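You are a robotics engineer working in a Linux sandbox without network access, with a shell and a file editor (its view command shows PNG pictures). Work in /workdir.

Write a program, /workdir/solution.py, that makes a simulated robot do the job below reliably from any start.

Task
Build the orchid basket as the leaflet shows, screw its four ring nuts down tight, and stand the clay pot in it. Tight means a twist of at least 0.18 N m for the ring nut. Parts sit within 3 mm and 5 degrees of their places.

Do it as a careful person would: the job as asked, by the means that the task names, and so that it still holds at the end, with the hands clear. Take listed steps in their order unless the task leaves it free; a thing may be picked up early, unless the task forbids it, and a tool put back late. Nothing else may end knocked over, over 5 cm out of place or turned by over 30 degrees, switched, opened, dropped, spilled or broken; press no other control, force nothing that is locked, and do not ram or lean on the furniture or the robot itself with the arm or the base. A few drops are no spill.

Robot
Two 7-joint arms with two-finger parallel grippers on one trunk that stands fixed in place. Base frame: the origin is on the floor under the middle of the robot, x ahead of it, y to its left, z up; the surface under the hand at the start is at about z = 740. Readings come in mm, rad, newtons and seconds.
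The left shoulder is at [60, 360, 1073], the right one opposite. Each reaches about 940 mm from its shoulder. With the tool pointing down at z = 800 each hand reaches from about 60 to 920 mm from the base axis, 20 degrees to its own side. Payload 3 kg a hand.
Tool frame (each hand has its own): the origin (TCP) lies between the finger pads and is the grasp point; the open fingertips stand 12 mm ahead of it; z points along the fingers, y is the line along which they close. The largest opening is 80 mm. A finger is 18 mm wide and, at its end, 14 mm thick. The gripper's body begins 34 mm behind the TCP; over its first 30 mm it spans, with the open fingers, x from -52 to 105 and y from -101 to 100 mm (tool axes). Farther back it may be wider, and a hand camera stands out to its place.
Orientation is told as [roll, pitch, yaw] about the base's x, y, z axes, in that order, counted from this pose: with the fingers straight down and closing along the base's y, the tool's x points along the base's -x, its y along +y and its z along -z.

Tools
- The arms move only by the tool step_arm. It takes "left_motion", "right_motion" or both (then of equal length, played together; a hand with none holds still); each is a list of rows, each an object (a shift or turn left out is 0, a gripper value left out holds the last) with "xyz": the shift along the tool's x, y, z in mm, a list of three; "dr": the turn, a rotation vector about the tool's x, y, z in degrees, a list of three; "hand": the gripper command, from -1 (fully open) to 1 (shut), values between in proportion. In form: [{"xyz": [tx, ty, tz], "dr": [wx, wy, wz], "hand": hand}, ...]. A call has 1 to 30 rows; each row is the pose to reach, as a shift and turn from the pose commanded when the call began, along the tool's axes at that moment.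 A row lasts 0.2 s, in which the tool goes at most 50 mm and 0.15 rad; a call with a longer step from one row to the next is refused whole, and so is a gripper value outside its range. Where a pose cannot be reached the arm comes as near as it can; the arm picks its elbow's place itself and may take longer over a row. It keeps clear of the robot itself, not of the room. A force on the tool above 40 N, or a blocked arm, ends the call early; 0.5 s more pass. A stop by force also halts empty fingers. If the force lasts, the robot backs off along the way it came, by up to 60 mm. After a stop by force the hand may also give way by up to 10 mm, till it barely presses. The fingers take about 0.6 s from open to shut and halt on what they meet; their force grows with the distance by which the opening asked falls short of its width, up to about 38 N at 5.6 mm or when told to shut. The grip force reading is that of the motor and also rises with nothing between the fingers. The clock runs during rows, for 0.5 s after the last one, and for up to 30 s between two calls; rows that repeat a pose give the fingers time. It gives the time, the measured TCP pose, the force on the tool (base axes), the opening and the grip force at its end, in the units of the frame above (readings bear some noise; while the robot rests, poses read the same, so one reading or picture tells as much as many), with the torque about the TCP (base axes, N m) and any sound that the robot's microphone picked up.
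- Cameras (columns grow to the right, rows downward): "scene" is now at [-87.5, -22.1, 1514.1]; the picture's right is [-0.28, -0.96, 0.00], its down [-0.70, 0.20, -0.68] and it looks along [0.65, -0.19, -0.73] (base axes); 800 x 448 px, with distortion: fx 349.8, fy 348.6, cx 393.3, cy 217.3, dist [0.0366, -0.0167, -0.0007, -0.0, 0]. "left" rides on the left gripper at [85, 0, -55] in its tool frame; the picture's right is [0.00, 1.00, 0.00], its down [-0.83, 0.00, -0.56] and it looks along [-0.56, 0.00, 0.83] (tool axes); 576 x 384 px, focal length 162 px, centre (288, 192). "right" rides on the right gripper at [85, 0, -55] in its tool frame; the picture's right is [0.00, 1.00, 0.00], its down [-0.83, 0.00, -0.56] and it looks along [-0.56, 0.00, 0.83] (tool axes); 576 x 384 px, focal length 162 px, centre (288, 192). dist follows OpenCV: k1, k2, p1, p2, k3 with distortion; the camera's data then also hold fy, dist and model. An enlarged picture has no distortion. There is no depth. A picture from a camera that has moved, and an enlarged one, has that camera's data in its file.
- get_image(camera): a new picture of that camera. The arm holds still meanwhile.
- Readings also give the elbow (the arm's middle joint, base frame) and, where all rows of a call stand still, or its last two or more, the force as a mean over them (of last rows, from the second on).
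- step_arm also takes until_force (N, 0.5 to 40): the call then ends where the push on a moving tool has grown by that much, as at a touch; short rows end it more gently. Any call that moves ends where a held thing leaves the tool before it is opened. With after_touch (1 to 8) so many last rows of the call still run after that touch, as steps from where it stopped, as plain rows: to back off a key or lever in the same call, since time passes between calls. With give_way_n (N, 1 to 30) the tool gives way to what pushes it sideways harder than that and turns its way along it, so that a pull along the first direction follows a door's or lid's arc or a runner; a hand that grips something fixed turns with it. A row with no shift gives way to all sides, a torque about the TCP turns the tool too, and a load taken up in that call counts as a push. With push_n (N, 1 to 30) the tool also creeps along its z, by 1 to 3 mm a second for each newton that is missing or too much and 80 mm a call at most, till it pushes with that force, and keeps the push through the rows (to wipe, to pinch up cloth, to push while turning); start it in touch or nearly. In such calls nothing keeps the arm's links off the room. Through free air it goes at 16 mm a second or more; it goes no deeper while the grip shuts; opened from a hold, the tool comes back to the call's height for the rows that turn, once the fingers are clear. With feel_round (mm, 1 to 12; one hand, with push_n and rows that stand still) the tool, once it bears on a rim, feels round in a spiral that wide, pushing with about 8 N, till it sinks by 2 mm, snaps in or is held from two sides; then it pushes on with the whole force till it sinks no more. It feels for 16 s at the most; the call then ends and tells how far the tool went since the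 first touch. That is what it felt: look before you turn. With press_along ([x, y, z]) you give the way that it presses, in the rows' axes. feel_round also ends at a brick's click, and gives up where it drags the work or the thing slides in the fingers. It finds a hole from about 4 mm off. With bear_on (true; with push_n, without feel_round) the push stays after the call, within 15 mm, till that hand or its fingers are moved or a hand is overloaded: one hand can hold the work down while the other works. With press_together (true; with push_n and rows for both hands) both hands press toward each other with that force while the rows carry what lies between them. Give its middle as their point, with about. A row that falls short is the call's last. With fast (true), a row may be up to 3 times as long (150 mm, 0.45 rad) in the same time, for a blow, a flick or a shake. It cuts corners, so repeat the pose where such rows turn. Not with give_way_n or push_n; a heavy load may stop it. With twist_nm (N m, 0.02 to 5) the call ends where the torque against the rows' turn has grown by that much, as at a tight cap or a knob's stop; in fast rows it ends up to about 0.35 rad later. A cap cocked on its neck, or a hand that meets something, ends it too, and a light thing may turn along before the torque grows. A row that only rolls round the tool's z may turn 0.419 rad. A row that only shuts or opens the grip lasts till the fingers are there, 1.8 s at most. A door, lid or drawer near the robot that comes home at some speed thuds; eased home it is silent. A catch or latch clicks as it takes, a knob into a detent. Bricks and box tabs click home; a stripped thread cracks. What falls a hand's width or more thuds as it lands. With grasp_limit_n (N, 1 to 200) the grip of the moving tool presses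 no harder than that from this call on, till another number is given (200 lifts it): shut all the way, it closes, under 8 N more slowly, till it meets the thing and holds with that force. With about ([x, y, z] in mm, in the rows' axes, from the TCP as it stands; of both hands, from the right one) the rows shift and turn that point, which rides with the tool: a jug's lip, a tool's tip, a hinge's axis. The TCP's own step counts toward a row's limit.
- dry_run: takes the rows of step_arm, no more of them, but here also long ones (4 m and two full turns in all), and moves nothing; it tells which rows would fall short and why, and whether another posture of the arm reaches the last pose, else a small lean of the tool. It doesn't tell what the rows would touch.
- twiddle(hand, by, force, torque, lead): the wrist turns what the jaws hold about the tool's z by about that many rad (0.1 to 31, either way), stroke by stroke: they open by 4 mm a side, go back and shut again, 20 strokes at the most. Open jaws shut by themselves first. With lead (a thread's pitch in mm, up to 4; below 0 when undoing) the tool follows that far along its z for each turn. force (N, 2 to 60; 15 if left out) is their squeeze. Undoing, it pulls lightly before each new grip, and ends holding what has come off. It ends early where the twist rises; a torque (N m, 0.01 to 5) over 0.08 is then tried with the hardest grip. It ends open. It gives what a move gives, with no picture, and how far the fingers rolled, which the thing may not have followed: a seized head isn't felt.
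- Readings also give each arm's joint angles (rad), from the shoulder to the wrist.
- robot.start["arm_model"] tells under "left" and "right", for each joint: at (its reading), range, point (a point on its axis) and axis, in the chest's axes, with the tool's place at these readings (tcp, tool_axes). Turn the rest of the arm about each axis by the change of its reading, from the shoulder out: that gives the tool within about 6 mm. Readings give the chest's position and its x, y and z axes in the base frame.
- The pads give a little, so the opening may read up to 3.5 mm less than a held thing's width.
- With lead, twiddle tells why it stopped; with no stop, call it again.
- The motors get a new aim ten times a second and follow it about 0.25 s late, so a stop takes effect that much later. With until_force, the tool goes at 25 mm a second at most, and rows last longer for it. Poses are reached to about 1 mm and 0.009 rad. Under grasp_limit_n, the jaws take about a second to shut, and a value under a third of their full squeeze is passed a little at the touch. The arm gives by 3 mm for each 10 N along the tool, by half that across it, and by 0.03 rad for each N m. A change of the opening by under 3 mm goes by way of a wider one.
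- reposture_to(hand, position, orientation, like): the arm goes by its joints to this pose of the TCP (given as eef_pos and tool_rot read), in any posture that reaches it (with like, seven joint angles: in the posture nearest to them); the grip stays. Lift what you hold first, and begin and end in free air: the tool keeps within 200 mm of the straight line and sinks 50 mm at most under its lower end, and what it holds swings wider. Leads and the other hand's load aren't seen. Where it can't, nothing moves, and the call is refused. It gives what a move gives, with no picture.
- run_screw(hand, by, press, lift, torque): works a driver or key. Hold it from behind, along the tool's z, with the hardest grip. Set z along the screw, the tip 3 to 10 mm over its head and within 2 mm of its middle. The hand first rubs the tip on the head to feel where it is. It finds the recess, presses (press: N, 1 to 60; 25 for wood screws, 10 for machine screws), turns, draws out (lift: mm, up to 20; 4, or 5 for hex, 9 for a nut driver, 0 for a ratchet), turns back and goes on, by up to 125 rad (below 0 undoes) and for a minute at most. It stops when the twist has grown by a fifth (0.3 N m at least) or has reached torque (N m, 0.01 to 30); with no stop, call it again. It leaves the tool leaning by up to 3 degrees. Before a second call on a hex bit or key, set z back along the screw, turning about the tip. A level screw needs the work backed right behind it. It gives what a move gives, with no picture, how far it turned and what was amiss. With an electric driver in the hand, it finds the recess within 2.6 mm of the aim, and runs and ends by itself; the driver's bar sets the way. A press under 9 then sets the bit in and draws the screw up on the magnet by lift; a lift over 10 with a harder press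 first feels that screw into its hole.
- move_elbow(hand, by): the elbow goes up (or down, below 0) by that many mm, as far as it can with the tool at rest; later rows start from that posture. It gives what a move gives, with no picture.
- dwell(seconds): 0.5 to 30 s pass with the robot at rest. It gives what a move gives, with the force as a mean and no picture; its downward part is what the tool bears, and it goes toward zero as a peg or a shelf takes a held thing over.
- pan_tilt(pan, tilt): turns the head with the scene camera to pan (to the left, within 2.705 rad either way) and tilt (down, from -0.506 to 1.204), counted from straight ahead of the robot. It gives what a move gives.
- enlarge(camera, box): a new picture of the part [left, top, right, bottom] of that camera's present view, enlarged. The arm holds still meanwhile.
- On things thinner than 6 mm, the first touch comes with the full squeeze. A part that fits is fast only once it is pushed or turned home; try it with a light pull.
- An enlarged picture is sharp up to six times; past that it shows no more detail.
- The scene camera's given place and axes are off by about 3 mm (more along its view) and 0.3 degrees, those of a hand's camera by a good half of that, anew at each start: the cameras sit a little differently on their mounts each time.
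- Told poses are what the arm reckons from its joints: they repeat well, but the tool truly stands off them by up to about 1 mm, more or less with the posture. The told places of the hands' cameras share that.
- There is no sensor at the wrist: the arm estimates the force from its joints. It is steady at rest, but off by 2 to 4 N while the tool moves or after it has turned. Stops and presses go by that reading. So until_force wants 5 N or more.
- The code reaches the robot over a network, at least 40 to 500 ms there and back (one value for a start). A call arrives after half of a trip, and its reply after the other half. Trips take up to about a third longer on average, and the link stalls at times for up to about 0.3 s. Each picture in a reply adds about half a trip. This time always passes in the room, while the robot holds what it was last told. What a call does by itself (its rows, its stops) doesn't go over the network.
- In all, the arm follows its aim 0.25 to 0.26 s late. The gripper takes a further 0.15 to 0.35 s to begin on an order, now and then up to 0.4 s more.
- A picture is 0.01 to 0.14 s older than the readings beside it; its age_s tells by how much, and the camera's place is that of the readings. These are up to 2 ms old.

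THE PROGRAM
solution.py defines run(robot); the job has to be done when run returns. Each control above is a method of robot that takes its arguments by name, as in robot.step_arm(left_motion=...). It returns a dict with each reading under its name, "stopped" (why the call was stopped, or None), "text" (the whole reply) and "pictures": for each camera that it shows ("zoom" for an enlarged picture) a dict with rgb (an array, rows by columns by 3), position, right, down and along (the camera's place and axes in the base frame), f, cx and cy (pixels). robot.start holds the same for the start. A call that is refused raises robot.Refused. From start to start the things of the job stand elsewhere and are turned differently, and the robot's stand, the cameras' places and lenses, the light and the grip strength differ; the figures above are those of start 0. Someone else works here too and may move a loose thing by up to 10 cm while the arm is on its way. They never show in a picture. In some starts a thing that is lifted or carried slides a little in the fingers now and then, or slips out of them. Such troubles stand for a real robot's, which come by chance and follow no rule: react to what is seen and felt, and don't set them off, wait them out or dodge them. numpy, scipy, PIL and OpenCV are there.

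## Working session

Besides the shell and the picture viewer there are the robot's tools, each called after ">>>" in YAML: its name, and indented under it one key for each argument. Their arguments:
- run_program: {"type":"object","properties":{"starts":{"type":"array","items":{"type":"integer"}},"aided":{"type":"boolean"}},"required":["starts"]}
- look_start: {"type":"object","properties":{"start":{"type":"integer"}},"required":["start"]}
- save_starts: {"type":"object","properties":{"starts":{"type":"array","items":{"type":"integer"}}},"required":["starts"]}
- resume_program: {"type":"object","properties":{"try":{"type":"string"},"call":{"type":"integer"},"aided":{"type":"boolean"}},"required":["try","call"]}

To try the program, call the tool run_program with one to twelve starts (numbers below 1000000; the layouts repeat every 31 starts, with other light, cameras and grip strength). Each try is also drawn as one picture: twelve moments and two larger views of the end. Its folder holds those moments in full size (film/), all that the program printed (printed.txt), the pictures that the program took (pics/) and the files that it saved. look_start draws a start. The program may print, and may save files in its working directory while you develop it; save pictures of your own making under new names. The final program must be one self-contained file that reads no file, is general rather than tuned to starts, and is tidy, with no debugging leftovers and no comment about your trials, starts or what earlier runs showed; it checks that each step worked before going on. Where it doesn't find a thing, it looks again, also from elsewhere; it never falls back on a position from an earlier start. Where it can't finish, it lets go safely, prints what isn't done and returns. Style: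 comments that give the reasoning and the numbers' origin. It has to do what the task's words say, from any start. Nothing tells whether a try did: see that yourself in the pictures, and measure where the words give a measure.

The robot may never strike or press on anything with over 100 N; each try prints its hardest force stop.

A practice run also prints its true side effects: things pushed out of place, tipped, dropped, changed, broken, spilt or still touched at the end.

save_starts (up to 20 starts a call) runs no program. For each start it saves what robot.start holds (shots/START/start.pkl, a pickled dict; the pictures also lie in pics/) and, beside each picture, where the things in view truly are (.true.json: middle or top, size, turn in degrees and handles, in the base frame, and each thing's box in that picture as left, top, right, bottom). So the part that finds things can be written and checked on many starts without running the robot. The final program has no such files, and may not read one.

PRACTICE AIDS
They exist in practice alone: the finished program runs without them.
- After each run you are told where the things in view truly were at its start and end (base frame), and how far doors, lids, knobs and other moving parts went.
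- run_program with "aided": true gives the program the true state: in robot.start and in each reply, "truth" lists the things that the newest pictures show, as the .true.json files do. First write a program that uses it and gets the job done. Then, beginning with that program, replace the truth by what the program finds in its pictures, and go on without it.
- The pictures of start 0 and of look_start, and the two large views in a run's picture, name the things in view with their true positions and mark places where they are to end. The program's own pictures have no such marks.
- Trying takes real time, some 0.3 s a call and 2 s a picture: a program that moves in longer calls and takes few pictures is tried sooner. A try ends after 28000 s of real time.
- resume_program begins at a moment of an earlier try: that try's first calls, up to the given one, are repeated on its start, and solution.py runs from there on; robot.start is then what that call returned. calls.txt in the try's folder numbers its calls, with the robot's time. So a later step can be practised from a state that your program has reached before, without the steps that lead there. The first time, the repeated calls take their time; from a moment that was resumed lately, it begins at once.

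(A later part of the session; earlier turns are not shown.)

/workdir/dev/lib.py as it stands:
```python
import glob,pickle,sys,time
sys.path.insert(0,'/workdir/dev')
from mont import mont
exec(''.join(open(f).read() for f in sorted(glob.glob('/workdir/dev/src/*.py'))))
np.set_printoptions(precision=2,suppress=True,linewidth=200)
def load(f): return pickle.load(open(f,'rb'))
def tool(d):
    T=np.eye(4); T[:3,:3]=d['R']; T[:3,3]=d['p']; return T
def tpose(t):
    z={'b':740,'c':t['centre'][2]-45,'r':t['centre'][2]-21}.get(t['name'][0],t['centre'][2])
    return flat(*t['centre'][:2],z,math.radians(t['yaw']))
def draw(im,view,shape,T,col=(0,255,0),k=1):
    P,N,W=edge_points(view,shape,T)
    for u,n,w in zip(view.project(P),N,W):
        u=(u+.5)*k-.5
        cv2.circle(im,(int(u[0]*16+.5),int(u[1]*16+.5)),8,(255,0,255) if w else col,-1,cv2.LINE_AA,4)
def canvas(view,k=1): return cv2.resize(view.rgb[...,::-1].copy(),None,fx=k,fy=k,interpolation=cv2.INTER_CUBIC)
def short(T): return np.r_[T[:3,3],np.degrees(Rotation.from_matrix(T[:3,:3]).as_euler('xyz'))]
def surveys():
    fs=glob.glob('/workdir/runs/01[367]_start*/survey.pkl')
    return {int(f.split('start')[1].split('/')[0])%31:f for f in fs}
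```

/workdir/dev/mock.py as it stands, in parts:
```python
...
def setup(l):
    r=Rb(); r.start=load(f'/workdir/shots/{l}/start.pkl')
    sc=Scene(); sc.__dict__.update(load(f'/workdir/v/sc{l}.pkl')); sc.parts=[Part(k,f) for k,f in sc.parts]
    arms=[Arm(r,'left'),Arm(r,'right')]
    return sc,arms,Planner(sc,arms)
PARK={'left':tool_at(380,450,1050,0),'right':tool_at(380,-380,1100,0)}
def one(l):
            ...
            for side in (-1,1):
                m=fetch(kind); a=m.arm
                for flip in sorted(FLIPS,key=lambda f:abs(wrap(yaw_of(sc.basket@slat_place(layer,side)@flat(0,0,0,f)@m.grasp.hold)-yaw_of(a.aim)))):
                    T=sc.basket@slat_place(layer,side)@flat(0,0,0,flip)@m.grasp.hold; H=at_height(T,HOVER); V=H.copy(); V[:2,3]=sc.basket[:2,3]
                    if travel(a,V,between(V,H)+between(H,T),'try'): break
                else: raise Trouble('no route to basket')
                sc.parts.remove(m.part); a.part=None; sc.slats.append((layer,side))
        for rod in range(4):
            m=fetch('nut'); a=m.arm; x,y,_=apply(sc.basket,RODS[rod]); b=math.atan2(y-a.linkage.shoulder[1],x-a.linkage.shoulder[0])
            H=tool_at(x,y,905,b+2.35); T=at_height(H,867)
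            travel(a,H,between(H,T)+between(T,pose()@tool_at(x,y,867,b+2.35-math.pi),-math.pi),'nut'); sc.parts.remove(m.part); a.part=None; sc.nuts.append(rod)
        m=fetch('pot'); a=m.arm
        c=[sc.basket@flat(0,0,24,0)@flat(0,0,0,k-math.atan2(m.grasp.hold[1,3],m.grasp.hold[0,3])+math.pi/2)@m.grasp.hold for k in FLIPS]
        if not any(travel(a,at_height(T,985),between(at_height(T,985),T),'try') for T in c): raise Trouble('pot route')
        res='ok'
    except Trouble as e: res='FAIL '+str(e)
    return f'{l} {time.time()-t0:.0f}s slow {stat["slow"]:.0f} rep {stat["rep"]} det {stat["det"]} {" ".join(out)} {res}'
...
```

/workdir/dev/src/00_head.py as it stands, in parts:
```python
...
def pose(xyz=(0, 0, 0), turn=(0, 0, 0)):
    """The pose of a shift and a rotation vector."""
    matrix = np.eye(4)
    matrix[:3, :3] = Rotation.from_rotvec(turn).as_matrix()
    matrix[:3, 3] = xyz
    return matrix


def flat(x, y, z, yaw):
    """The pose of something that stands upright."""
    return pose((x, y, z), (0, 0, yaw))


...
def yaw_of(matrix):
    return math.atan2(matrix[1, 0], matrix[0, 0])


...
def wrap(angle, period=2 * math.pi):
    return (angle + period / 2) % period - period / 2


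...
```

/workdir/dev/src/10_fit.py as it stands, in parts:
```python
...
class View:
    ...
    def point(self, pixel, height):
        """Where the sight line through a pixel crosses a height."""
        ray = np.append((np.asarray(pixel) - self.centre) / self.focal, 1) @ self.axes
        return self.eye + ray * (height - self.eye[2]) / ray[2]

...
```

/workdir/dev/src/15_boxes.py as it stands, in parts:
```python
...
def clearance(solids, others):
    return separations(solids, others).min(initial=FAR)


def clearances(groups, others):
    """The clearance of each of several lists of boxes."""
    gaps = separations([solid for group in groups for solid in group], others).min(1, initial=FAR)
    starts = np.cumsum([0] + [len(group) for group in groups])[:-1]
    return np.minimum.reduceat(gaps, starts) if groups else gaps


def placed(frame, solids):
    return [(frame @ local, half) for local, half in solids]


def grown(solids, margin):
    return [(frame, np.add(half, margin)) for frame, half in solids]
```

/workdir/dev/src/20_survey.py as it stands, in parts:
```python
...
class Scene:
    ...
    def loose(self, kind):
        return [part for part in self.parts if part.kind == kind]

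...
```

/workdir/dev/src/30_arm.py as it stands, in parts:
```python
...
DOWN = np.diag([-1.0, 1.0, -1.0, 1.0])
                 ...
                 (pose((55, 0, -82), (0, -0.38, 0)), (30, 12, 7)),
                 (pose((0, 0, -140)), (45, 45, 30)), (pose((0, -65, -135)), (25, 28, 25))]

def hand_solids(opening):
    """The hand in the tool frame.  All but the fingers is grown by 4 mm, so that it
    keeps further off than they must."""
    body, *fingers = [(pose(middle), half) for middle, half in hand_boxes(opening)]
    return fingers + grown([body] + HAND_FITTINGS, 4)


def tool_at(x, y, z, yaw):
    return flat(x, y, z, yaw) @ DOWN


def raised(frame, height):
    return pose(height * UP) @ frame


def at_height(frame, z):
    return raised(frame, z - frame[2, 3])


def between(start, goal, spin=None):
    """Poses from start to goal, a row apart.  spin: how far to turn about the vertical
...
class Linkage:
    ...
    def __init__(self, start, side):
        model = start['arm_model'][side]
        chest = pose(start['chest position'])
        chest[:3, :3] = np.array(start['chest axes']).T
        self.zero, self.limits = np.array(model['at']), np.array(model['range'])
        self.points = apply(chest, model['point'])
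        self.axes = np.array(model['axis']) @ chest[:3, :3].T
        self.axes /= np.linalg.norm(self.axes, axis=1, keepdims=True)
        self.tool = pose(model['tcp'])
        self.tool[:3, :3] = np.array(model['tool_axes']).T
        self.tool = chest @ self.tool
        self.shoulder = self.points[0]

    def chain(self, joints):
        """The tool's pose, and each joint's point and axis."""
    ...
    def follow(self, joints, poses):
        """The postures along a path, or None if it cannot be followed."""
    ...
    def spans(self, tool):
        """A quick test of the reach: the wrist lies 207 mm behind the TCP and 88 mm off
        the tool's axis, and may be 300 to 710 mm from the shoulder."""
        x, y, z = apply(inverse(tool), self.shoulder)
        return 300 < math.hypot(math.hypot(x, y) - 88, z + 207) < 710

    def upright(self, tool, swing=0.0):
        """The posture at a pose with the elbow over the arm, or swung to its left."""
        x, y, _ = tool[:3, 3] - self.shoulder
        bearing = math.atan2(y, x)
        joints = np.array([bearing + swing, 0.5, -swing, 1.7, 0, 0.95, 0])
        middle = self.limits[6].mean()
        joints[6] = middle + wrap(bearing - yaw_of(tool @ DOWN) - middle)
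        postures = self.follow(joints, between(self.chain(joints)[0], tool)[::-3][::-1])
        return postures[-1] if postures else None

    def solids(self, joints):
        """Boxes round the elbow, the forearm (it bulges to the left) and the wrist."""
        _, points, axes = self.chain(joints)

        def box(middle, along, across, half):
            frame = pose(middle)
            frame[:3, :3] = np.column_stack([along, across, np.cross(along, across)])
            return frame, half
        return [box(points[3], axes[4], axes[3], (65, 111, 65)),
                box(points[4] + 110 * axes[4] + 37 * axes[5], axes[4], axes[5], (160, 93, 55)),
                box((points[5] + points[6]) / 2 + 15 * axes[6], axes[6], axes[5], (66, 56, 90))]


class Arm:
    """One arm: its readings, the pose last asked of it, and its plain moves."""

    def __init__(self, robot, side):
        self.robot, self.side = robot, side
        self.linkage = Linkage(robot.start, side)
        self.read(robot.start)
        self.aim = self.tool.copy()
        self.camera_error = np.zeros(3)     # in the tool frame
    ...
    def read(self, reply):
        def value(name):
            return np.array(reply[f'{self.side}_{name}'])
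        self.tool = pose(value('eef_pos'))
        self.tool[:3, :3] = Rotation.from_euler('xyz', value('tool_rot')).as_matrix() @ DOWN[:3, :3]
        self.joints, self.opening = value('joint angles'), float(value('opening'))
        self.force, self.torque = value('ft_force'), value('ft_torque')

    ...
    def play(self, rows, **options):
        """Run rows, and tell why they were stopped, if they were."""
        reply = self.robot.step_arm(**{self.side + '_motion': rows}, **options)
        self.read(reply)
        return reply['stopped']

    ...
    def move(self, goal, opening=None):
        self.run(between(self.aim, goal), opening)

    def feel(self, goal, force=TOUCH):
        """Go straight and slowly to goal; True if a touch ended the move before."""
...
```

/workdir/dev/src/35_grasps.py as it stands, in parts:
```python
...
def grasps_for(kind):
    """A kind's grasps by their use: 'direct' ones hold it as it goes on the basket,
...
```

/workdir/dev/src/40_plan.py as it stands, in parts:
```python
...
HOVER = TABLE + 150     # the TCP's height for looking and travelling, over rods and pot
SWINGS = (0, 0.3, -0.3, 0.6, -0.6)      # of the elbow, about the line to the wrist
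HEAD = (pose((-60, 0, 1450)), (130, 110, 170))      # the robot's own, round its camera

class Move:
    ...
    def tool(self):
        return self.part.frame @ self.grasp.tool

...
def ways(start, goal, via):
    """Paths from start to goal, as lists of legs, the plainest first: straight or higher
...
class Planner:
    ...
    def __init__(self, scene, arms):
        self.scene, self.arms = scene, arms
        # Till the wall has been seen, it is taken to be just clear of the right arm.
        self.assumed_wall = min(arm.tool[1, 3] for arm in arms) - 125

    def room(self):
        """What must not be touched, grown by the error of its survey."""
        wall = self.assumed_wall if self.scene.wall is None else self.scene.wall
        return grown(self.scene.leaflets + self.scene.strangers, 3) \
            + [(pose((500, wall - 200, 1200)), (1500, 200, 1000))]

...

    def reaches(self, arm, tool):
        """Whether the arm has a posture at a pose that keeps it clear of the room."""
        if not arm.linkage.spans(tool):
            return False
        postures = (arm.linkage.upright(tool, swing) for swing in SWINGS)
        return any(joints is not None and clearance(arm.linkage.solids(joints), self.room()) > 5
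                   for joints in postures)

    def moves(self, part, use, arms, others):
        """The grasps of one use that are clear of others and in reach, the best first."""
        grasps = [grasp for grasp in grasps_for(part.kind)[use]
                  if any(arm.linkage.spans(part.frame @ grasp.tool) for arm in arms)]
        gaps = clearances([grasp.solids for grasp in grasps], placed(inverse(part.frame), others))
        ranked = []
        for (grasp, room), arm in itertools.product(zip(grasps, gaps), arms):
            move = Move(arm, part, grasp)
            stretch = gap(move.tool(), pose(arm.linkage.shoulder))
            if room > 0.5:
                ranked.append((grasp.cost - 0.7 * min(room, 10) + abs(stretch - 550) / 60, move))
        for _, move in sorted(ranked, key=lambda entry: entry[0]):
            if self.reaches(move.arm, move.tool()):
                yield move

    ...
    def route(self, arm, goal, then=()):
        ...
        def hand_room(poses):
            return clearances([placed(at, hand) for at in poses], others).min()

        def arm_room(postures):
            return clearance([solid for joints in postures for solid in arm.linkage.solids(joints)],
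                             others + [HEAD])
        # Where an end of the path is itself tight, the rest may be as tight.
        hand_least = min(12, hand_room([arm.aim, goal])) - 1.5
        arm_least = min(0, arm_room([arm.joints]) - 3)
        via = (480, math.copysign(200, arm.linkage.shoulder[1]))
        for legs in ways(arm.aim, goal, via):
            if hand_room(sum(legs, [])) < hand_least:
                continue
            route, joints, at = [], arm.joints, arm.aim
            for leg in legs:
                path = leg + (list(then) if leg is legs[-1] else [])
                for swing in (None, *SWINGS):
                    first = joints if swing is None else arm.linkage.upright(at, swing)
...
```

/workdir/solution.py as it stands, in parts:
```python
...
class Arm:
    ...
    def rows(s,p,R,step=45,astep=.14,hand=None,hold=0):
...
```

View /workdir/v/m1.png

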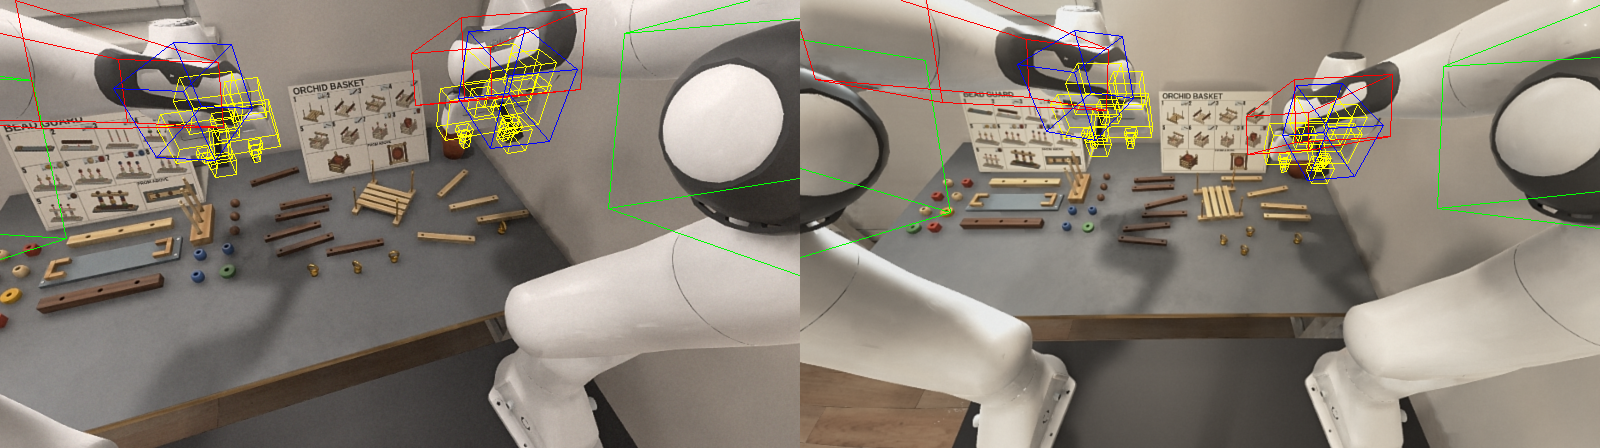

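```bash
cd /workdir/dev; python - <<'E'
p='src/30_arm.py'; s=open(p).read()
s=s.replace("/ 2 + 15 * axes[6], axes[6], axes[5], (66, 56, 90))","/ 2 + 38 * axes[6], axes[6], axes[5], (95, 56, 95))")
open(p,'w').write(s)
p='src/40_plan.py'; s=open(p).read()
old=s[s.index("        via = (480"):]
new='''
        def postures_along(joints, at, path):
            """Clear postures at the pose at and along path: going on from the present one,
            or else such that the elbow stands well at the beginning or at the end."""
            yield [joints] + (arm.linkage.follow(joints, path) or [])
            for swing, way in itertools.product(SWINGS, (-1, 1)):
                poses = ([at] + path)[::way]
                first = arm.linkage.upright(poses[0], swing)
                if first is not None:
                    yield (arm.linkage.follow(first, poses) or [])[::way]
        via = (480, math.copysign(200, arm.linkage.shoulder[1]))
        for legs in ways(arm.aim, goal, via):
            if hand_room(sum(legs, [])) < hand_least:
                continue
            route, joints, at = [], arm.joints, arm.aim
            for leg in legs:
                path = leg + (list(then) if leg is legs[-1] else [])
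                postures = next((postures for postures in postures_along(joints, at, path)
                                 if len(postures) > len(path) and abs(postures[0][6] - joints[6]) < 1.5
                                 and arm_room(postures) > arm_least), None)
                if postures is None:
                    break
                route.append((None if postures[0] is joints else postures[0], leg))
                joints, at = postures[len(leg)], leg[-1]
            else:
                return route
        return None


'''
s=s.replace(old,new)
open(p,'w').write(s)
E
export OMP_NUM_THREADS=1 OPENBLAS_NUM_THREADS=1; time timeout 570 python mock.py
```

```text
0 4s slow 2 rep 2 det 0 [430. 120.]2 shift:dal FAIL no route pick nut right [ 380. -380. 1100.  180.    0.  180.] -> [ 461.   37.  890.  180.    0. -109.]
1 3s slow 1 rep 0 det 0 [490.  60.]3 FAIL no route pick dark left [ 489.  178. 1062.  180.    0.  180.] -> [ 465.  130.  890. -180.    0.  -73.]
2 3s slow 2 rep 0 det 0 [430.  90.]2 FAIL no route pick dark right [ 500. -252.  999.  180.   -0.  180.] -> [428.  37. 890. 180.   0. -38.]
3 4s slow 2 rep 0 det 0 [505.   0.]2 shift:dal FAIL no route pick nut right [ 380. -380. 1100.  180.    0.  180.] -> [ 444.   77.  890. -180.   -0. -134.]
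4 3s slow 2 rep 0 det 0 [415. 105.]2 FAIL no route pick dark right [ 431. -295. 1047.  180.    0.  180.] -> [402. 143. 890. 180.   0. -85.]
5 1s slow 0 rep 0 det 0 [415. -60.]1 FAIL no route put left [ 448. -119.  890.  180.   -0.  -87.] -> [ 434. -320.  890.  180.    0.  -87.]
6 2s slow 1 rep 0 det 0 [475. 120.]1 FAIL no route put left [ 564.  102.  890. -180.    0.  -34.] -> [ 404. -200.  890. -180.    0. -124.]
7 3s slow 2 rep 0 det 0 [610. -30.]2 shift:dal shift:dal FAIL no route pick floor right [ 380. -380. 1100.  180.    0.  180.] -> [ 581. -169.  890.  180.   -0.  141.]
8 3s slow 2 rep 0 det 0 [415. -30.]1 shift:nul FAIL no route pick floor right [ 380. -380. 1100.  180.    0.  180.] -> [ 640. -166.  890.  180.   -0.  142.]
9 3s slow 2 rep 0 det 0 [445.  30.]1 FAIL no route pick dark right [ 456. -251. 1061.  180.   -0.  180.] -> [419.  56. 890. 180.   0. -68.]
10 2s slow 1 rep 1 det 0 [490. -60.]3 FAIL no route put left [421. -13. 890. 180.   0. -76.] -> [434. 220. 890. 180.   0. -76.]
11 3s slow 2 rep 1 det 0 [520. -60.]1 shift:nul FAIL no route pick floor right [ 380. -380. 1100.  180.    0.  180.] -> [ 593. -172.  890. -180.    0.  148.]
12 3s slow 2 rep 0 det 0 [460. 105.]2 FAIL no route pick dark right [ 396. -360.  998. -180.    0. -180.] -> [447.  72. 890. 180.   0. -57.]
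13 2s slow 1 rep 0 det 0 [460.  15.]1 FAIL no route put left [542.  34. 890. 180.   0. -24.] -> [ 435. -290.  890.  180.    0.  156.]
14 3s slow 2 rep 0 det 0 [595. -60.]2 FAIL no route pick nut right [ 450. -396.  996.  180.    0.  180.] -> [ 525. -137.  890.  180.   -0.  111.]
15 3s slow 2 rep 0 det 0 [415.  90.]2 FAIL no route pick dark right [ 519. -256. 1073. -180.    0. -180.] -> [ 410.  103.  890.  180.   -0. -120.]
16 3s slow 2 rep 0 det 0 [415.  45.]1 FAIL no route pick nut right [ 479. -247. 1066. -180.    0. -180.] -> [ 394.    8.  890. -180.    0. -142.]
17 3s slow 2 rep 0 det 0 [430. -15.]2 FAIL no route pick dark right [ 390. -344. 1037. -180.   -0. -180.] -> [429. 109. 890. 180.  -0. -15.]
18 3s slow 2 rep 0 det 0 [520.  30.]2 FAIL no route pick dark right [ 527. -328. 1033. -180.    0. -180.] -> [ 390.   38.  890.  180.   -0. -132.]
19 2s slow 1 rep 2 det 0 [415.  75.]1 shift:dal FAIL no route pick floor right [ 380. -380. 1100.  180.    0.  180.] -> [ 555.  -85.  890. -180.    0.   51.]
20 3s slow 2 rep 0 det 0 [610. -30.]1 FAIL no route pick dark right [ 438. -328. 1078.  180.   -0. -180.] -> [ 485.  -28.  890. -180.   -0.  -42.]
21 3s slow 2 rep 1 det 0 [ 415. -105.]1 shift:pal FAIL no route pick floor right [ 380. -380. 1100.  180.    0.  180.] -> [586. -56. 890. 180.  -0.  43.]
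22 4s slow 2 rep 1 det 0 [505.   0.]2 shift:dal shift:dal FAIL no route pick floor right [ 380. -380. 1100.  180.    0.  180.] -> [ 661. -149.  890. -180.    0.  122.]
23 1s slow 1 rep 0 det 0 [430. -60.]1 FAIL no route put left [ 444.  -87.  890. -180.   -0.  -38.] -> [ 433. -320.  890. -180.    0.  -83.]
24 2s slow 2 rep 0 det 0 [ 460. -105.]2 FAIL no route pick dark right [ 528. -294. 1005.  180.    0.  180.] -> [519. -62. 890. 180.  14. -67.]
25 3s slow 2 rep 0 det 0 [445. -15.]1 shift:dal FAIL no route pick floor right [ 380. -380. 1100.  180.    0.  180.] -> [ 629. -210.  890. -180.    0.  136.]
26 2s slow 1 rep 0 det 0 [ 415. -120.]3 FAIL no route pick dark left [ 640.  172. 1018.  180.    0.  180.] -> [ 427. -248.  890.  180.    0.  -80.]
27 2s slow 2 rep 0 det 0 [475. -45.]2 FAIL no route pick nut right [ 567. -351. 1091.  180.    0.  180.] -> [ 502. -150.  890. -180.   -0.  -70.]
28 2s slow 1 rep 0 det 0 [490. 120.]1 FAIL no route pick nut left [ 635.  283. 1027. -180.    0. -180.] -> [498.  11. 890. 180.   0. -98.]
29 5s slow 1 rep 2 det 0 [460.  75.]2 RAKEdr40 FAIL no route put left [478. 153. 890. 180.  -0. -26.] -> [ 434. -290.  890.  180.    0.  154.]
30 2s slow 1 rep 0 det 0 [445. -15.]2 FAIL no route put left [411. -83. 890. 180.  -0. 176.] -> [ 403. -290.  890.  180.    0. -139.]
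real	0m44.118s
user	1m23.792s
sys	0m0.298s
```

```bash
cd /workdir/dev; python dbg.py 1 7 5 14 20; python -c "
from mock import *
sc,arms,P=setup(1); a=arms[0]
T=tool_at(465,130,890,math.radians(107))
for s in SWINGS: print(s,a.linkage.upright(T,s),a.linkage.upright(at_height(T,755),s))"
```

```text
FAIL left [ 489.4  178.2 1061.6  180.     0.   180. ] [ 465.05  130.1   890.   -180.      0.    -73.02] [ 0.26 -0.23  0.13  2.35  0.04  1.02  0.37] ends [60. 60.] arm [60. 60. 60.]
0 18 11 [ 0.19 -0.02  0.3   2.5   0.01  0.66  1.92] hand 60.0 arm 60.0 (np.int64(0), np.int64(0)) 59
1 36 29 [ 0.54  0.04 -0.03  2.51  0.    0.59 -3.49] hand 60.0 arm 60.0 (np.int64(0), np.int64(0)) 59
2 24 13 [ 0.05 -0.3   0.3   2.4   0.1   1.02  1.86] hand 60.0 arm 60.0 (np.int64(0), np.int64(0)) 59
3 42 29 [ 0.72 -0.3  -0.34  2.4  -0.11  1.02 -3.39] hand 60.0 arm 60.0 (np.int64(0), np.int64(0)) 59
1 2s slow 1 rep 0 det 0 [490.  60.]3 FAIL no route pick dark left [ 489.  178. 1062.  180.    0.  180.] -> [ 465.  130.  890. -180.    0.  -73.]
FAIL right [ 380. -380. 1100.  180.    0.  180.] [ 581.46 -169.47  890.    180.     -0.    141.04] [-0.02 -0.76 -0.04  2.67 -0.03  1.23 -0.04] ends [42.51 35.76] arm [53.01 60.   60.  ]
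0 12 12 [ 0.09  0.46  0.24  2.19 -0.22  0.51  1.18] hand 36.0 arm -45.0 (np.int64(34), np.int64(21)) 59
1 43 27 [ 0.86 -0.08 -0.61  2.47 -0.07  0.74 -3.42] hand 36.0 arm -11.0 (np.int64(39), np.int64(16)) 59
2 20 20 [ 0.05  0.46  0.28  2.19 -0.25  0.52  1.21] hand 36.0 arm -45.0 (np.int64(58), np.int64(21)) 59
3 54 33 [ 0.62 -0.33 -0.24  2.34 -0.08  1.13 -3.45] hand 36.0 arm 5.0 (np.int64(96), np.int64(16)) 59
7 3s slow 2 rep 0 det 0 [610. -30.]2 shift:dal shift:dal FAIL no route pick floor right [ 380. -380. 1100.  180.    0.  180.] -> [ 581. -169.  890.  180.   -0.  141.]
FAIL left [ 448.12 -118.73  890.    180.     -0.    -87.1 ] [ 433.83 -320.    890.    180.      0.    -87.1 ] [ 0.27  0.54  0.66  1.95 -0.46  0.8  -3.48] ends [60. 24.] arm [60. 60. 60.]
0 10 10 [ 0.8   1.27  0.51  0.95 -0.57  1.04 -3.39] hand 24.0 arm -54.0 (np.int64(17), np.int64(59)) 60
1 49 1 [ 0.27  0.54  0.66  1.95 -0.46  0.8  -3.48] hand 24.0 arm 60.0 (np.int64(0), np.int64(0)) 60
2 26 1 [ 0.27  0.54  0.66  1.95 -0.46  0.8  -3.48] hand 24.0 arm 60.0 (np.int64(0), np.int64(0)) 60
3 69 1 [ 0.27  0.54  0.66  1.95 -0.46  0.8  -3.48] hand 24.0 arm 60.0 (np.int64(0), np.int64(0)) 60
5 1s slow 0 rep 0 det 0 [415. -60.]1 FAIL no route put left [ 448. -119.  890.  180.   -0.  -87.] -> [ 434. -320.  890.  180.    0.  -87.]
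FAIL right [ 450.5 -396.1  996.3  180.     0.   180. ] [ 525.48 -136.9   890.    180.     -0.    110.59] [-0.13 -0.37  0.04  2.67  0.02  0.84 -0.11] ends [25.5  44.83] arm [57.44 60.   60.  ]
0 14 13 [ 0.08  0.42  0.33  2.32 -0.32  0.44  1.88] hand 26.0 arm -25.0 (np.int64(37), np.int64(35)) 60
1 40 27 [ 0.42  0.03 -0.09  2.48  0.    0.63 -3.43] hand 26.0 arm 43.0 (np.int64(39), np.int64(17)) 60
2 22 21 [ 0.01  0.43  0.39  2.32 -0.38  0.45  1.93] hand 26.0 arm -25.0 (np.int64(61), np.int64(35)) 60
3 48 32 [ 0.4  -0.19 -0.04  2.5  -0.01  0.84 -3.4 ] hand 26.0 arm 38.0 (np.int64(93), np.int64(17)) 60
14 3s slow 1 rep 0 det 0 [595. -60.]2 FAIL no route pick nut right [ 450. -396.  996.  180.    0.  180.] -> [ 525. -137.  890.  180.   -0.  111.]
FAIL right [ 438.2  -328.5  1078.2   180.     -0.06 -179.94] [ 485.32  -27.7   890.   -180.     -0.    -42.36] [ 0.   -0.53  0.07  2.57  0.04  1.1   0.04] ends [60. 60.] arm [59.3 60.  60. ]
0 22 22 [ 0.5   0.58  0.14  2.21 -0.21  0.36 -1.59] hand 60.0 arm -49.0 (np.int64(64), np.int64(29)) 61
1 32 12 [-0.19 -0.32  0.56  2.56  0.22  0.87  1.78] hand 60.0 arm 59.0 (np.int64(0), np.int64(18)) 61
2 32 32 [ 0.57  0.58  0.08  2.21 -0.12  0.36 -1.65] hand 60.0 arm -51.0 (np.int64(94), np.int64(29)) 61
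3 42 16 [-0.13 -0.34  0.46  2.37  0.17  1.08  1.81] hand 60.0 arm 53.0 (np.int64(9), np.int64(18)) 61
20 3s slow 2 rep 0 det 0 [610. -30.]1 FAIL no route pick dark right [ 438. -328. 1078.  180.   -0. -180.] -> [ 485.  -28.  890. -180.   -0.  -42.]
0 None [ 0.02  0.52  0.38  2.42 -0.68  0.3  -3.4 ]
0.3 None None
-0.3 None [-0.17  0.57  0.55  2.4  -0.89  0.37 -3.26]
0.6 None None
-0.6 None [-0.32  0.64  0.68  2.38 -1.03  0.45 -3.17]
```

```bash
cd /workdir/dev; python - <<'E'
p='src/30_arm.py'; s=open(p).read()
s=s.replace("(pose((0, -65, -135)), (25, 28, 25))]","(pose((0, 0, -135)), (25, 93, 25))]")
s=s.replace("""        self.shoulder = self.points[0]
""","""        self.shoulder = self.points[0]
        self.sense = np.sign(self.axes[0, 2])   # the left arm mirrors the right one
""")
old=s[s.index("    def upright(self"):s.index("class Arm:")]
new='''    def bearing(self, point):
        return math.atan2(point[1] - self.shoulder[1], point[0] - self.shoulder[0])

    def easy_yaw(self, point):
        """The yaw of the tool over a point that has the last joint in mid range."""
        return self.bearing(point) - self.sense * self.limits[6].mean()

    def upright(self, tool, swing=0.0):
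        """The posture at a pose with the elbow over the arm, or swung to its left."""
        roll = wrap(self.easy_yaw(tool[:3, 3]) - yaw_of(tool @ DOWN))
        joints = np.array([0, 0.5, 0, 1.7, 0, 0.95, self.limits[6].mean()])
        joints[[0, 2, 6]] += self.sense * np.array([self.bearing(tool[:3, 3]) + swing, -swing, roll])
        postures = self.follow(joints, between(self.chain(joints)[0], tool)[::-3][::-1])
        return postures[-1] if postures else None

    def solids(self, joints):
        """Boxes round the elbow, the forearm (it bulges inward) and the wrist."""
        _, points, axes = self.chain(joints)
        forearm, inward, down = self.sense * axes[4:]

        def box(middle, along, across, half):
            frame = pose(middle)
            frame[:3, :3] = np.column_stack([along, across, np.cross(along, across)])
            return frame, half
        return [box(points[3], forearm, axes[3], (65, 111, 65)),
                box(points[4] - 110 * forearm + 37 * inward, forearm, inward, (160, 93, 55)),
                box((points[5] + points[6]) / 2 - 38 * down, down, inward, (95, 56, 95))]


'''
s=s.replace(old,new); open(p,'w').write(s)
p='mock.py'; s=open(p).read()
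s=s.replace("b=math.atan2(y-a.linkage.shoulder[1],x-a.linkage.shoulder[0])","b=a.linkage.easy_yaw((x,y))+math.pi/2-2.35"); open(p,'w').write(s)
E
export OMP_NUM_THREADS=1 OPENBLAS_NUM_THREADS=1; python -c "
from mock import *
sc,arms,P=setup(1)
for a in arms: print(a.linkage.chain(a.joints)[1][[3,5,6]].round().tolist(),a.linkage.chain(a.joints)[2].round(1).tolist())"; time timeout 570 python mock.py
```

```text
[[63.0, 348.0, 1400.0], [407.0, 210.0, 1269.0], [490.0, 178.0, 1162.0]] [[0.0, 0.0, -1.0], [0.3, 1.0, 0.0], [0.2, -0.1, -1.0], [0.4, 0.9, 0.0], [-0.8, 0.3, 0.5], [0.4, 0.9, 0.0], [-0.0, -0.0, 1.0]]
[[104.0, -353.0, 1397.0], [464.0, -315.0, 1245.0], [551.0, -306.0, 1138.0]] [[0.0, 0.0, 1.0], [-0.1, 1.0, 0.0], [-0.1, -0.0, 1.0], [-0.1, 1.0, -0.0], [0.8, 0.1, -0.6], [-0.1, 1.0, 0.0], [-0.0, 0.0, -1.0]]
0 2s slow 0 rep 4 det 0 [430. 120.]2 shift:dal shift:nur shift:flr shift:dal FAIL no move dark [[883.0, 105.0, 103.0]]
1 2s slow 1 rep 0 det 0 [490.  60.]3 shift:dal FAIL no route put left [589. 116. 890. 180.  -0. 116.] -> [ 511. -260.  890. -180.    0.  116.]
2 4s slow 1 rep 7 det 2 [430.  90.]2 shift:dar shift:dal shift:flr RAKEpr70 shift:par shift:dal ok
3 5s slow 1 rep 4 det 1 [520.   0.]2 shift:dal shift:nur shift:flr shift:par ok
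4 2s slow 1 rep 2 det 0 [415. 105.]2 shift:dar shift:dal shift:flr FAIL no route park right [ 415.  105.  890. -180.    0.   94.] -> [ 380. -380. 1100.  180.    0.  180.]
5 1s slow 1 rep 0 det 0 [415. -60.]1 FAIL no route put left [ 448. -119.  890. -180.    0.   93.] -> [ 434. -320.  890.  180.    0.   93.]
6 3s slow 1 rep 4 det 0 [475. 120.]1 shift:dal shift:flr shift:par FAIL no route park right [475. 120. 890. 180.   0.  90.] -> [ 380. -380. 1100.  180.    0.  180.]
7 1s slow 1 rep 1 det 0 [460. -45.]2 FAIL no route put left [ 427. -171.  890.  180.   -0. -124.] -> [ 373. -320.  890.  180.    0.  -79.]
8 5s slow 1 rep 6 det 1 [415. -30.]1 shift:nul shift:flr shift:dal shift:dal ok
9 2s slow 1 rep 0 det 0 [445.  30.]1 shift:dar shift:flr FAIL no route pick pale left [ 445.   30.  890. -180.    0. -168.] -> [ 368. -331.  890. -180.    0.  113.]
10 2s slow 1 rep 1 det 0 [490. -60.]3 shift:dal shift:dal shift:nur shift:flr shift:par FAIL no route pick pale left [ 380.  450. 1050.  180.    0.  180.] -> [ 391. -356.  890. -180.    0. -154.]
11 4s slow 1 rep 7 det 1 [505. -30.]1 shift:nul shift:flr RAKEpr40 shift:dal shift:nul ok
12 3s slow 0 rep 3 det 0 [460. 105.]2 shift:dar shift:dal shift:flr RAKEdr70 FAIL no route pick nut left [ 380.  450. 1050.  180.    0.  180.] -> [ 391. -326.  890.  180.   -0.  -50.]
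13 2s slow 1 rep 0 det 0 [460.  15.]1 FAIL no route put left [542.  34. 890. 180.   0. -24.] -> [ 435. -290.  890.  180.    0.  -24.]
14 4s slow 1 rep 2 det 0 [595. -45.]2 shift:nur shift:nur shift:flr shift:par RAKEdr70 FAIL no route pick nut left [ 380.  450. 1050.  180.    0.  180.] -> [ 419. -263.  890.  180.    0. -133.]
15 4s slow 1 rep 7 det 0 [430.  90.]2 shift:dar shift:nul shift:flr shift:par FAIL no route park right [430.  90. 890. 180.   0.  96.] -> [ 380. -380. 1100.  180.    0.  180.]
16 2s slow 0 rep 3 det 1 [415.  45.]1 shift:nur shift:flr RAKEdr70 shift:dal ok
17 1s slow 0 rep 4 det 0 [430. -15.]2 shift:dar shift:dar shift:flr shift:par FAIL no move pale [[945.0, -371.0, 160.0]]
18 2s slow 1 rep 0 det 0 [520.  30.]2 shift:dar FAIL no route put left [ 524.   80.  890. -180.   -0.  118.] -> [ 371. -350.  890.  180.    0.  118.]
19 4s slow 1 rep 6 det 3 [415.  75.]1 shift:dal shift:flr RAKEpr40 RAKEdl70 shift:nul ok
20 5s slow 2 rep 5 det 1 [610. -30.]1 shift:dar shift:flr shift:dal FAIL no route pick nut right [683.  29. 905. 180.   0. -13.] -> [828. -13. 890. 180. -34.  12.]
21 3s slow 1 rep 6 det 0 [ 415. -105.]1 shift:pal shift:flr shift:par RAKEpr70 shift:dal FAIL no route nut right [ 564. -308.  890. -180.    0. -136.] -> [ 347. -169.  905.  180.    0.  -11.]
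22 2s slow 1 rep 0 det 0 [505.   0.]2 shift:dal FAIL no route put left [ 469.  -37.  890.  180.   -0. -168.] -> [ 372. -230.  890.  180.    0.  102.]
23 1s slow 1 rep 0 det 0 [430. -60.]1 FAIL no route put left [ 444.  -87.  890. -180.   -0.  -38.] -> [ 433. -320.  890. -180.    0.  -83.]
24 5s slow 1 rep 5 det 2 [460. -90.]2 shift:dar shift:par shift:flr RAKEpr70 shift:dal RAKEdl70 ok
25 1s slow 0 rep 2 det 0 [445. -15.]1 shift:dal shift:flr FAIL no route pick pale left [ 380.  450. 1050.  180.    0.  180.] -> [ 406. -279.  890. -180.    0.  112.]
26 1s slow 0 rep 0 det 0 [ 415. -120.]3 FAIL no route pick dark left [ 640.  172. 1018.  180.    0.  180.] -> [ 427. -248.  890.  180.    0.  -80.]
27 2s slow 1 rep 0 det 0 [505.   0.]2 shift:dal FAIL no route put left [ 458.   -8.  890. -180.    0. -133.] -> [ 465. -290.  890. -180.    0. -133.]
28 2s slow 1 rep 2 det 0 [490. 120.]1 shift:nul shift:flr FAIL no route park right [ 490.  120.  890. -180.    0.   92.] -> [ 380. -380. 1100.  180.    0.  180.]
29 2s slow 1 rep 0 det 0 [460.  75.]2 FAIL no route put left [ 503.   96.  890. -180.    0.  154.] -> [ 390. -215.  890.  180.    0.  109.]
30 1s slow 1 rep 0 det 0 [445. -15.]2 FAIL no route put left [411. -83. 890. 180.  -0. 176.] -> [ 373. -260.  890.  180.    0.  131.]
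real	0m41.140s
user	1m20.448s
sys	0m0.320s
```

```bash
cd /workdir/dev; python - <<'E'
p='src/40_plan.py'; s=open(p).read()
s=s.replace('''HEAD = (''','''# Where an arm waits while the other works: by its own shoulder, high over the table.
PARKED = {'left': tool_at(380, 450, 1050, 0), 'right': tool_at(380, -370, 1100, 0)}
HEAD = (''')
s=s.replace('''        self.assumed_wall = min(arm.tool[1, 3] for arm in arms) - 125
''','''        self.assumed_wall = min(arm.tool[1, 3] for arm in arms) - 125
        self.waiting = {arm: placed(PARKED[other.side], hand_solids(80))
                        + other.linkage.solids(other.linkage.upright(PARKED[other.side]))
                        for arm, other in (arms, arms[::-1])}
''')
old=s[s.index("    def reaches(self"):s.index("    def moves(self")]
new='''    def reaches(self, arm, tool):
        """Whether the arm can come down to a pose, clear of the room and the other arm."""
        others = self.room() + grown(self.waiting[arm], 30) + [HEAD]
        if not arm.linkage.spans(tool):
            return False
        for swing in SWINGS:
            low = arm.linkage.upright(tool, swing)
            postures = low is not None and arm.linkage.follow(low, between(tool, at_height(tool, HOVER)))
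            if postures and clearance(arm.linkage.solids(low) + arm.linkage.solids(postures[-1]), others) > 5:
                return True
        return False

'''
s=s.replace(old,new); open(p,'w').write(s)
p='mock.py'; s=open(p).read()
s=s.replace("PARK={'left':tool_at(380,450,1050,0),'right':tool_at(380,-380,1100,0)}","PARK=PARKED"); open(p,'w').write(s)
E
export OMP_NUM_THREADS=1 OPENBLAS_NUM_THREADS=1; python dbg.py 4 20 21; cat > dbg2.py <<'E'
from mock import *
for l,kind,x,y in ((0,'dark',883,105),(17,'pale',945,-371)):
    sc,arms,P=setup(l); p=min(sc.loose(kind),key=lambda p:gap(p.frame,pose((x,y,0))))
    print(l,short(p.frame),[(short(F)[:3].round().tolist(),round(h[1])) for F,h in sc.leaflets],sc.wall,[short(q.frame)[:2] for q in sc.loose('pot')])
    for use in ('other','rake'):
        G=grasps_for(kind)[use]
        for a in arms:
            sp=[g for g in G if a.linkage.spans(p.frame@g.tool)]
            gp=clearances([placed(p.frame,g.solids) for g in sp],P.room())
            ok=[g for g,c in zip(sp,gp) if c>.5]
            print(use,a.side,len(G),len(sp),len(ok),gp.max(initial=-99).round(),sum(P.reaches(a,p.frame@g.tool) for g in ok[:60]))
E
python dbg2.py
```

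```text
FAIL right [ 415.    105.    890.   -180.      0.     93.83] [ 380. -370. 1100.  180.    0.  180.] [-0.15  0.79  1.16  2.03 -0.91  0.97 -3.29] ends [53.   45.55] arm [60. 60. 60.]
0 14 2 [-0.32  0.73  1.27  2.15 -0.89  0.96 -3.44] hand 46.0 arm 37.0 (np.int64(3), np.int64(16)) 59
1 35 35 [-2.58  0.87  2.65  2.66 -0.38  1.31  0.33] hand 39.0 arm -144.0 (np.int64(78), np.int64(16)) 59
2 27 4 [-0.64  0.63  1.48  2.23 -0.77  1.   -3.48] hand 46.0 arm -12.0 (np.int64(9), np.int64(16)) 59
3 49 4 [-0.64  0.63  1.48  2.23 -0.77  1.   -3.48] hand 46.0 arm -12.0 (np.int64(9), np.int64(16)) 59
4 2s slow 1 rep 2 det 0 [415. 105.]2 shift:dar shift:dal shift:flr FAIL no route park right [ 415.  105.  890. -180.    0.   94.] -> [ 380. -370. 1100.  180.    0.  180.]
FAIL right [ 734.09 -278.85  890.    180.     -0.    103.83] [610.   -30.   890.   180.     0.    83.96] [ 0.49  0.65 -0.43  1.68  0.33  0.89  1.25] ends [51.73 53.  ] arm [60. 60. 60.]
0 14 7 [ 0.89  0.54 -0.45  1.86  0.32  0.81  1.91] hand 29.0 arm 52.0 (np.int64(18), np.int64(60)) 60
1 48 39 [-0.03  0.59  0.59  1.85 -0.43  0.84 -3.39] hand 29.0 arm 60.0 (np.int64(0), np.int64(0)) 60
2 21 9 [ 0.9   0.05 -0.53  2.57  0.04  0.53  1.89] hand 30.0 arm 60.0 (np.int64(0), np.int64(0)) 60
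3 59 42 [ 0.72  0.04 -0.35  2.57  0.03  0.53 -3.39] hand 30.0 arm 60.0 (np.int64(0), np.int64(0)) 60
FAIL right [682.58  28.68 905.   180.     0.   -13.01] [827.8  -12.57 890.   180.   -34.38  12.01] [ 0.45  0.76  0.14  1.37 -0.12  1.01 -2.3 ] ends [23.55 56.94] arm [60. 60. 60.]
0 13 13 [ 0.42  1.22 -0.02  1.11 -0.43  0.24 -2.54] hand 19.0 arm -45.0 (np.int64(38), np.int64(30)) 59
1 50 14 [ 0.64  1.04 -0.19  0.86  0.06  1.38 -0.71] hand 9.0 arm 60.0 (np.int64(0), np.int64(0)) 59
2 25 25 [ 0.46  1.22 -0.07  1.12 -0.31  0.22 -2.61] hand 15.0 arm -49.0 (np.int64(74), np.int64(30)) 59
3 62 39 [ 0.23  0.    0.13  2.56 -0.    0.58  1.87] hand 15.0 arm 60.0 (np.int64(0), np.int64(0)) 59
20 5s slow 1 rep 5 det 1 [610. -30.]1 shift:dar shift:flr shift:dal FAIL no route pick nut right [683.  29. 905. 180.   0. -13.] -> [828. -13. 890. 180. -34.  12.]
FAIL right [ 564.11 -307.55  890.   -180.      0.   -135.64] [ 346.63 -168.54  905.    180.      0.    -11.25] [-0.25  0.19  0.34  2.37 -0.11  0.59 -0.59] ends [41. 33.] arm [42.8 60.  60. ]
0 40 15 [ 0.1  -0.29  0.5   2.87  0.27  0.55 -2.45] hand 20.0 arm 35.0 (np.int64(43), np.int64(54)) 54
1 54 18 [-0.06 -0.12  0.42  2.72  0.1   0.53  1.91] hand 24.0 arm 43.0 (np.int64(0), np.int64(16)) 54
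2 48 25 [ 0.09 -0.33  0.57  2.88  0.34  0.57 -2.59] hand 0.0 arm 21.0 (np.int64(70), np.int64(54)) 54
3 62 21 [-0.12  0.    0.48  2.56 -0.    0.58  1.86] hand -0.0 arm 43.0 (np.int64(0), np.int64(16)) 54
21 3s slow 1 rep 6 det 0 [ 415. -105.]1 shift:pal shift:flr shift:par RAKEpr70 shift:dal FAIL no route nut right [ 564. -308.  890. -180.    0. -136.] -> [ 347. -169.  905.  180.    0.  -11.]
0 [882.74 104.82 748.    -0.    -0.   102.65] [([928.0, -206.0, 859.0], 219), ([929.0, -129.0, 859.0], 129), ([928.0, 423.0, 859.0], 103)] -628.1158093377618 [array([ 841.25, -517.  ])]
other left 140 0 0 -99.0 0
other right 140 0 0 -99.0 0
rake left 210 5 0 -7.0 0
rake right 210 0 0 -99.0 0
17 [ 945.02 -370.92  748.      0.      0.    159.56] [([954.0, -57.0, 859.0], 206), ([959.0, -55.0, 859.0], 217), ([979.0, 468.0, 859.0], 37), ([1198.0, 294.0, 859.0], 29)] -528.7783401413078 [array([ 464.15, -286.06])]
other left 140 0 0 -99.0 0
other right 140 22 0 -38.0 0
rake left 210 0 0 -99.0 0
rake right 210 0 0 -99.0 0
```

```bash
cd /workdir/dev; cat > hooks.py <<'E'


# ======== development hooks
import pickle, time, traceback
np.set_printoptions(precision=1, suppress=True, linewidth=200)
def log(*a):
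    with open('log.txt', 'a') as f: print(*a, file=f)
def short(T): return np.r_[T[:3, 3], np.degrees(Rotation.from_matrix(T[:3, :3]).as_euler('xyz'))].round(1)
class Spy:
    def __init__(s, robot):
        s.r, s.start, s.Refused, s.n, s.truth, s.last = robot, robot.start, robot.Refused, 0, robot.start.get('truth') or [], robot.start
    def __getattr__(s, name):
        def call(**kw):
            s.n += 1
            r = s.last = getattr(s.r, name)(**kw)
            if r.get('truth'): s.truth = r['truth']
            side = 'left' if 'left_motion' in kw or kw.get('hand') == 'left' or kw.get('camera') == 'left' else 'right'
            extra = [l for l in r['text'].split('\n') if any(w in l for w in ('sound', 'hear', 'thud', 'crack', 'short'))]
            if name == 'enlarge':
                pickle.dump(dict(pic=r['pictures']['zoom'], truth=r.get('truth'), pos=r[side + '_eef_pos'], rot=r[side + '_tool_rot'], opening=r[side + '_opening']), open(f'p{s.n}.pkl', 'wb'))
            with open('calls.log', 'a') as f:
                print(s.n, r.get('clock'), name, side[0], len(kw.get(side + '_motion', ())), {k: v for k, v in kw.items() if k in ('until_force', 'push_n', 'twist_nm')} or '', np.array(r[side + '_eef_pos']), np.degrees(r[side + '_tool_rot']).round(1), 'o', r[side + '_opening'], 'F', np.array(r[side + '_ft_force']), 'Tz', r[side + '_ft_torque'][2], (r['stopped'] or '')[:150], extra or '', file=f)
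            return r
        return call
E
cat > x1.py <<'E'
def run(robot):
    R=Spy(robot); L=Arm(R,'left')
    def slat(x,y): 
        t=min((t for t in R.truth if 'slat' in t['name']),key=lambda t:math.hypot(t['centre'][0]-x,t['centre'][1]-y)); return t['centre'],t['yaw'],t.get('tilt')
    for (x,y),along,tilt,head,pull,force in (((563,42),0,0,0,(-40,0),6),((622,71),55,0.4,0,(-30,0),6),((688,37),60,0.3,math.pi/2,(0,50),6),((734,20),0,0.5,0,(-25,0),12)):
        c,yaw,_=slat(x,y); yaw=math.radians(yaw); e=np.array([math.cos(yaw),math.sin(yaw),0]); e*=np.sign(e[1])
        p=np.array(c)+along*e; p[2]=756
        T=pose(p)@flat(0,0,0,head-math.pi*(head>0))@pose(turn=(0,-tilt,0))@DOWN@pose((-9.5*(tilt>0),0,-12))
        L.move(at_height(T,890),0); L.move(raised(T,12)); L.feel(raised(T,-6),force); log('before',slat(x,y),L.force,short(L.tool))
        G=pose((*pull,0))@L.aim
        L.play(L.rows([pose((pull[0]*k/8,pull[1]*k/8,0))@L.aim for k in range(1,9)])); L.aim=G; log(L.force)
        L.move(at_height(G,890)); log('after',slat(x+pull[0],y+pull[1]))
E
cat src/*.py hooks.py x1.py > ../solution.py
```

```text
(no output)
```

>>> run_program:
  starts: [0]
  aided: true

```text
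start 0: the program ran to its end; ended at 39 s after 20 calls; force stops 0; side effects: none; picture: runs/018_start0/film.png
truly, at the start (base frame, mm): basket floor middle [665.0, -214.0, 792.0], turned 142.0 degrees; dark slat middle [515.0, -89.0, 748.0], turned 88.0 degrees; dark slat middle [563.0, 42.0, 748.0], turned -83.0 degrees; pale slat middle [474.0, -341.0, 748.0], turned -112.0 degrees; pale slat middle [580.0, -477.0, 748.0], turned -90.0 degrees; dark slat middle [622.0, 71.0, 748.0], turned -85.0 degrees; dark slat middle [688.0, 37.0, 748.0], turned 90.0 degrees; pale slat middle [503.0, -534.0, 748.0], turned -95.0 degrees; pale slat middle [683.0, -451.0, 748.0], turned -56.0 degrees; dark slat middle [734.0, 20.0, 748.0], turned -89.0 degrees; dark slat middle [884.0, 105.0, 748.0], turned -77.0 degrees; clay pot middle [842.0, -518.0, 785.0], turned 147.0 degrees; ring nut middle [441.0, -79.0, 761.0], turned -137.0 degrees; ring nut middle [463.0, 32.0, 761.0], turned 68.0 degrees; ring nut middle [456.0, -506.0, 761.0], turned -5.0 degrees; ring nut middle [447.0, -181.0, 761.0], turned 83.0 degrees
truly, at the end (base frame, mm): basket floor middle [665.0, -214.0, 792.0], turned 142.0 degrees; dark slat middle [515.0, -89.0, 748.0], turned 88.0 degrees; dark slat middle [561.0, 42.0, 748.0], turned -83.0 degrees; pale slat middle [474.0, -341.0, 748.0], turned -112.0 degrees; pale slat middle [580.0, -477.0, 748.0], turned -90.0 degrees; dark slat middle [620.0, 71.0, 748.0], turned -84.0 degrees; dark slat middle [689.0, 40.0, 748.0], turned 90.0 degrees; pale slat middle [503.0, -534.0, 748.0], turned -95.0 degrees; pale slat middle [683.0, -451.0, 748.0], turned -56.0 degrees; dark slat middle [710.0, 20.0, 748.0], turned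 -88.0 degrees; dark slat middle [884.0, 105.0, 748.0], turned -77.0 degrees; clay pot middle [842.0, -518.0, 785.0], turned 147.0 degrees; ring nut middle [441.0, -79.0, 761.0], turned -137.0 degrees; ring nut middle [463.0, 32.0, 761.0], turned 68.0 degrees; ring nut middle [456.0, -506.0, 761.0], turned -5.0 degrees; ring nut middle [447.0, -181.0, 761.0], turned 83.0 degrees
```

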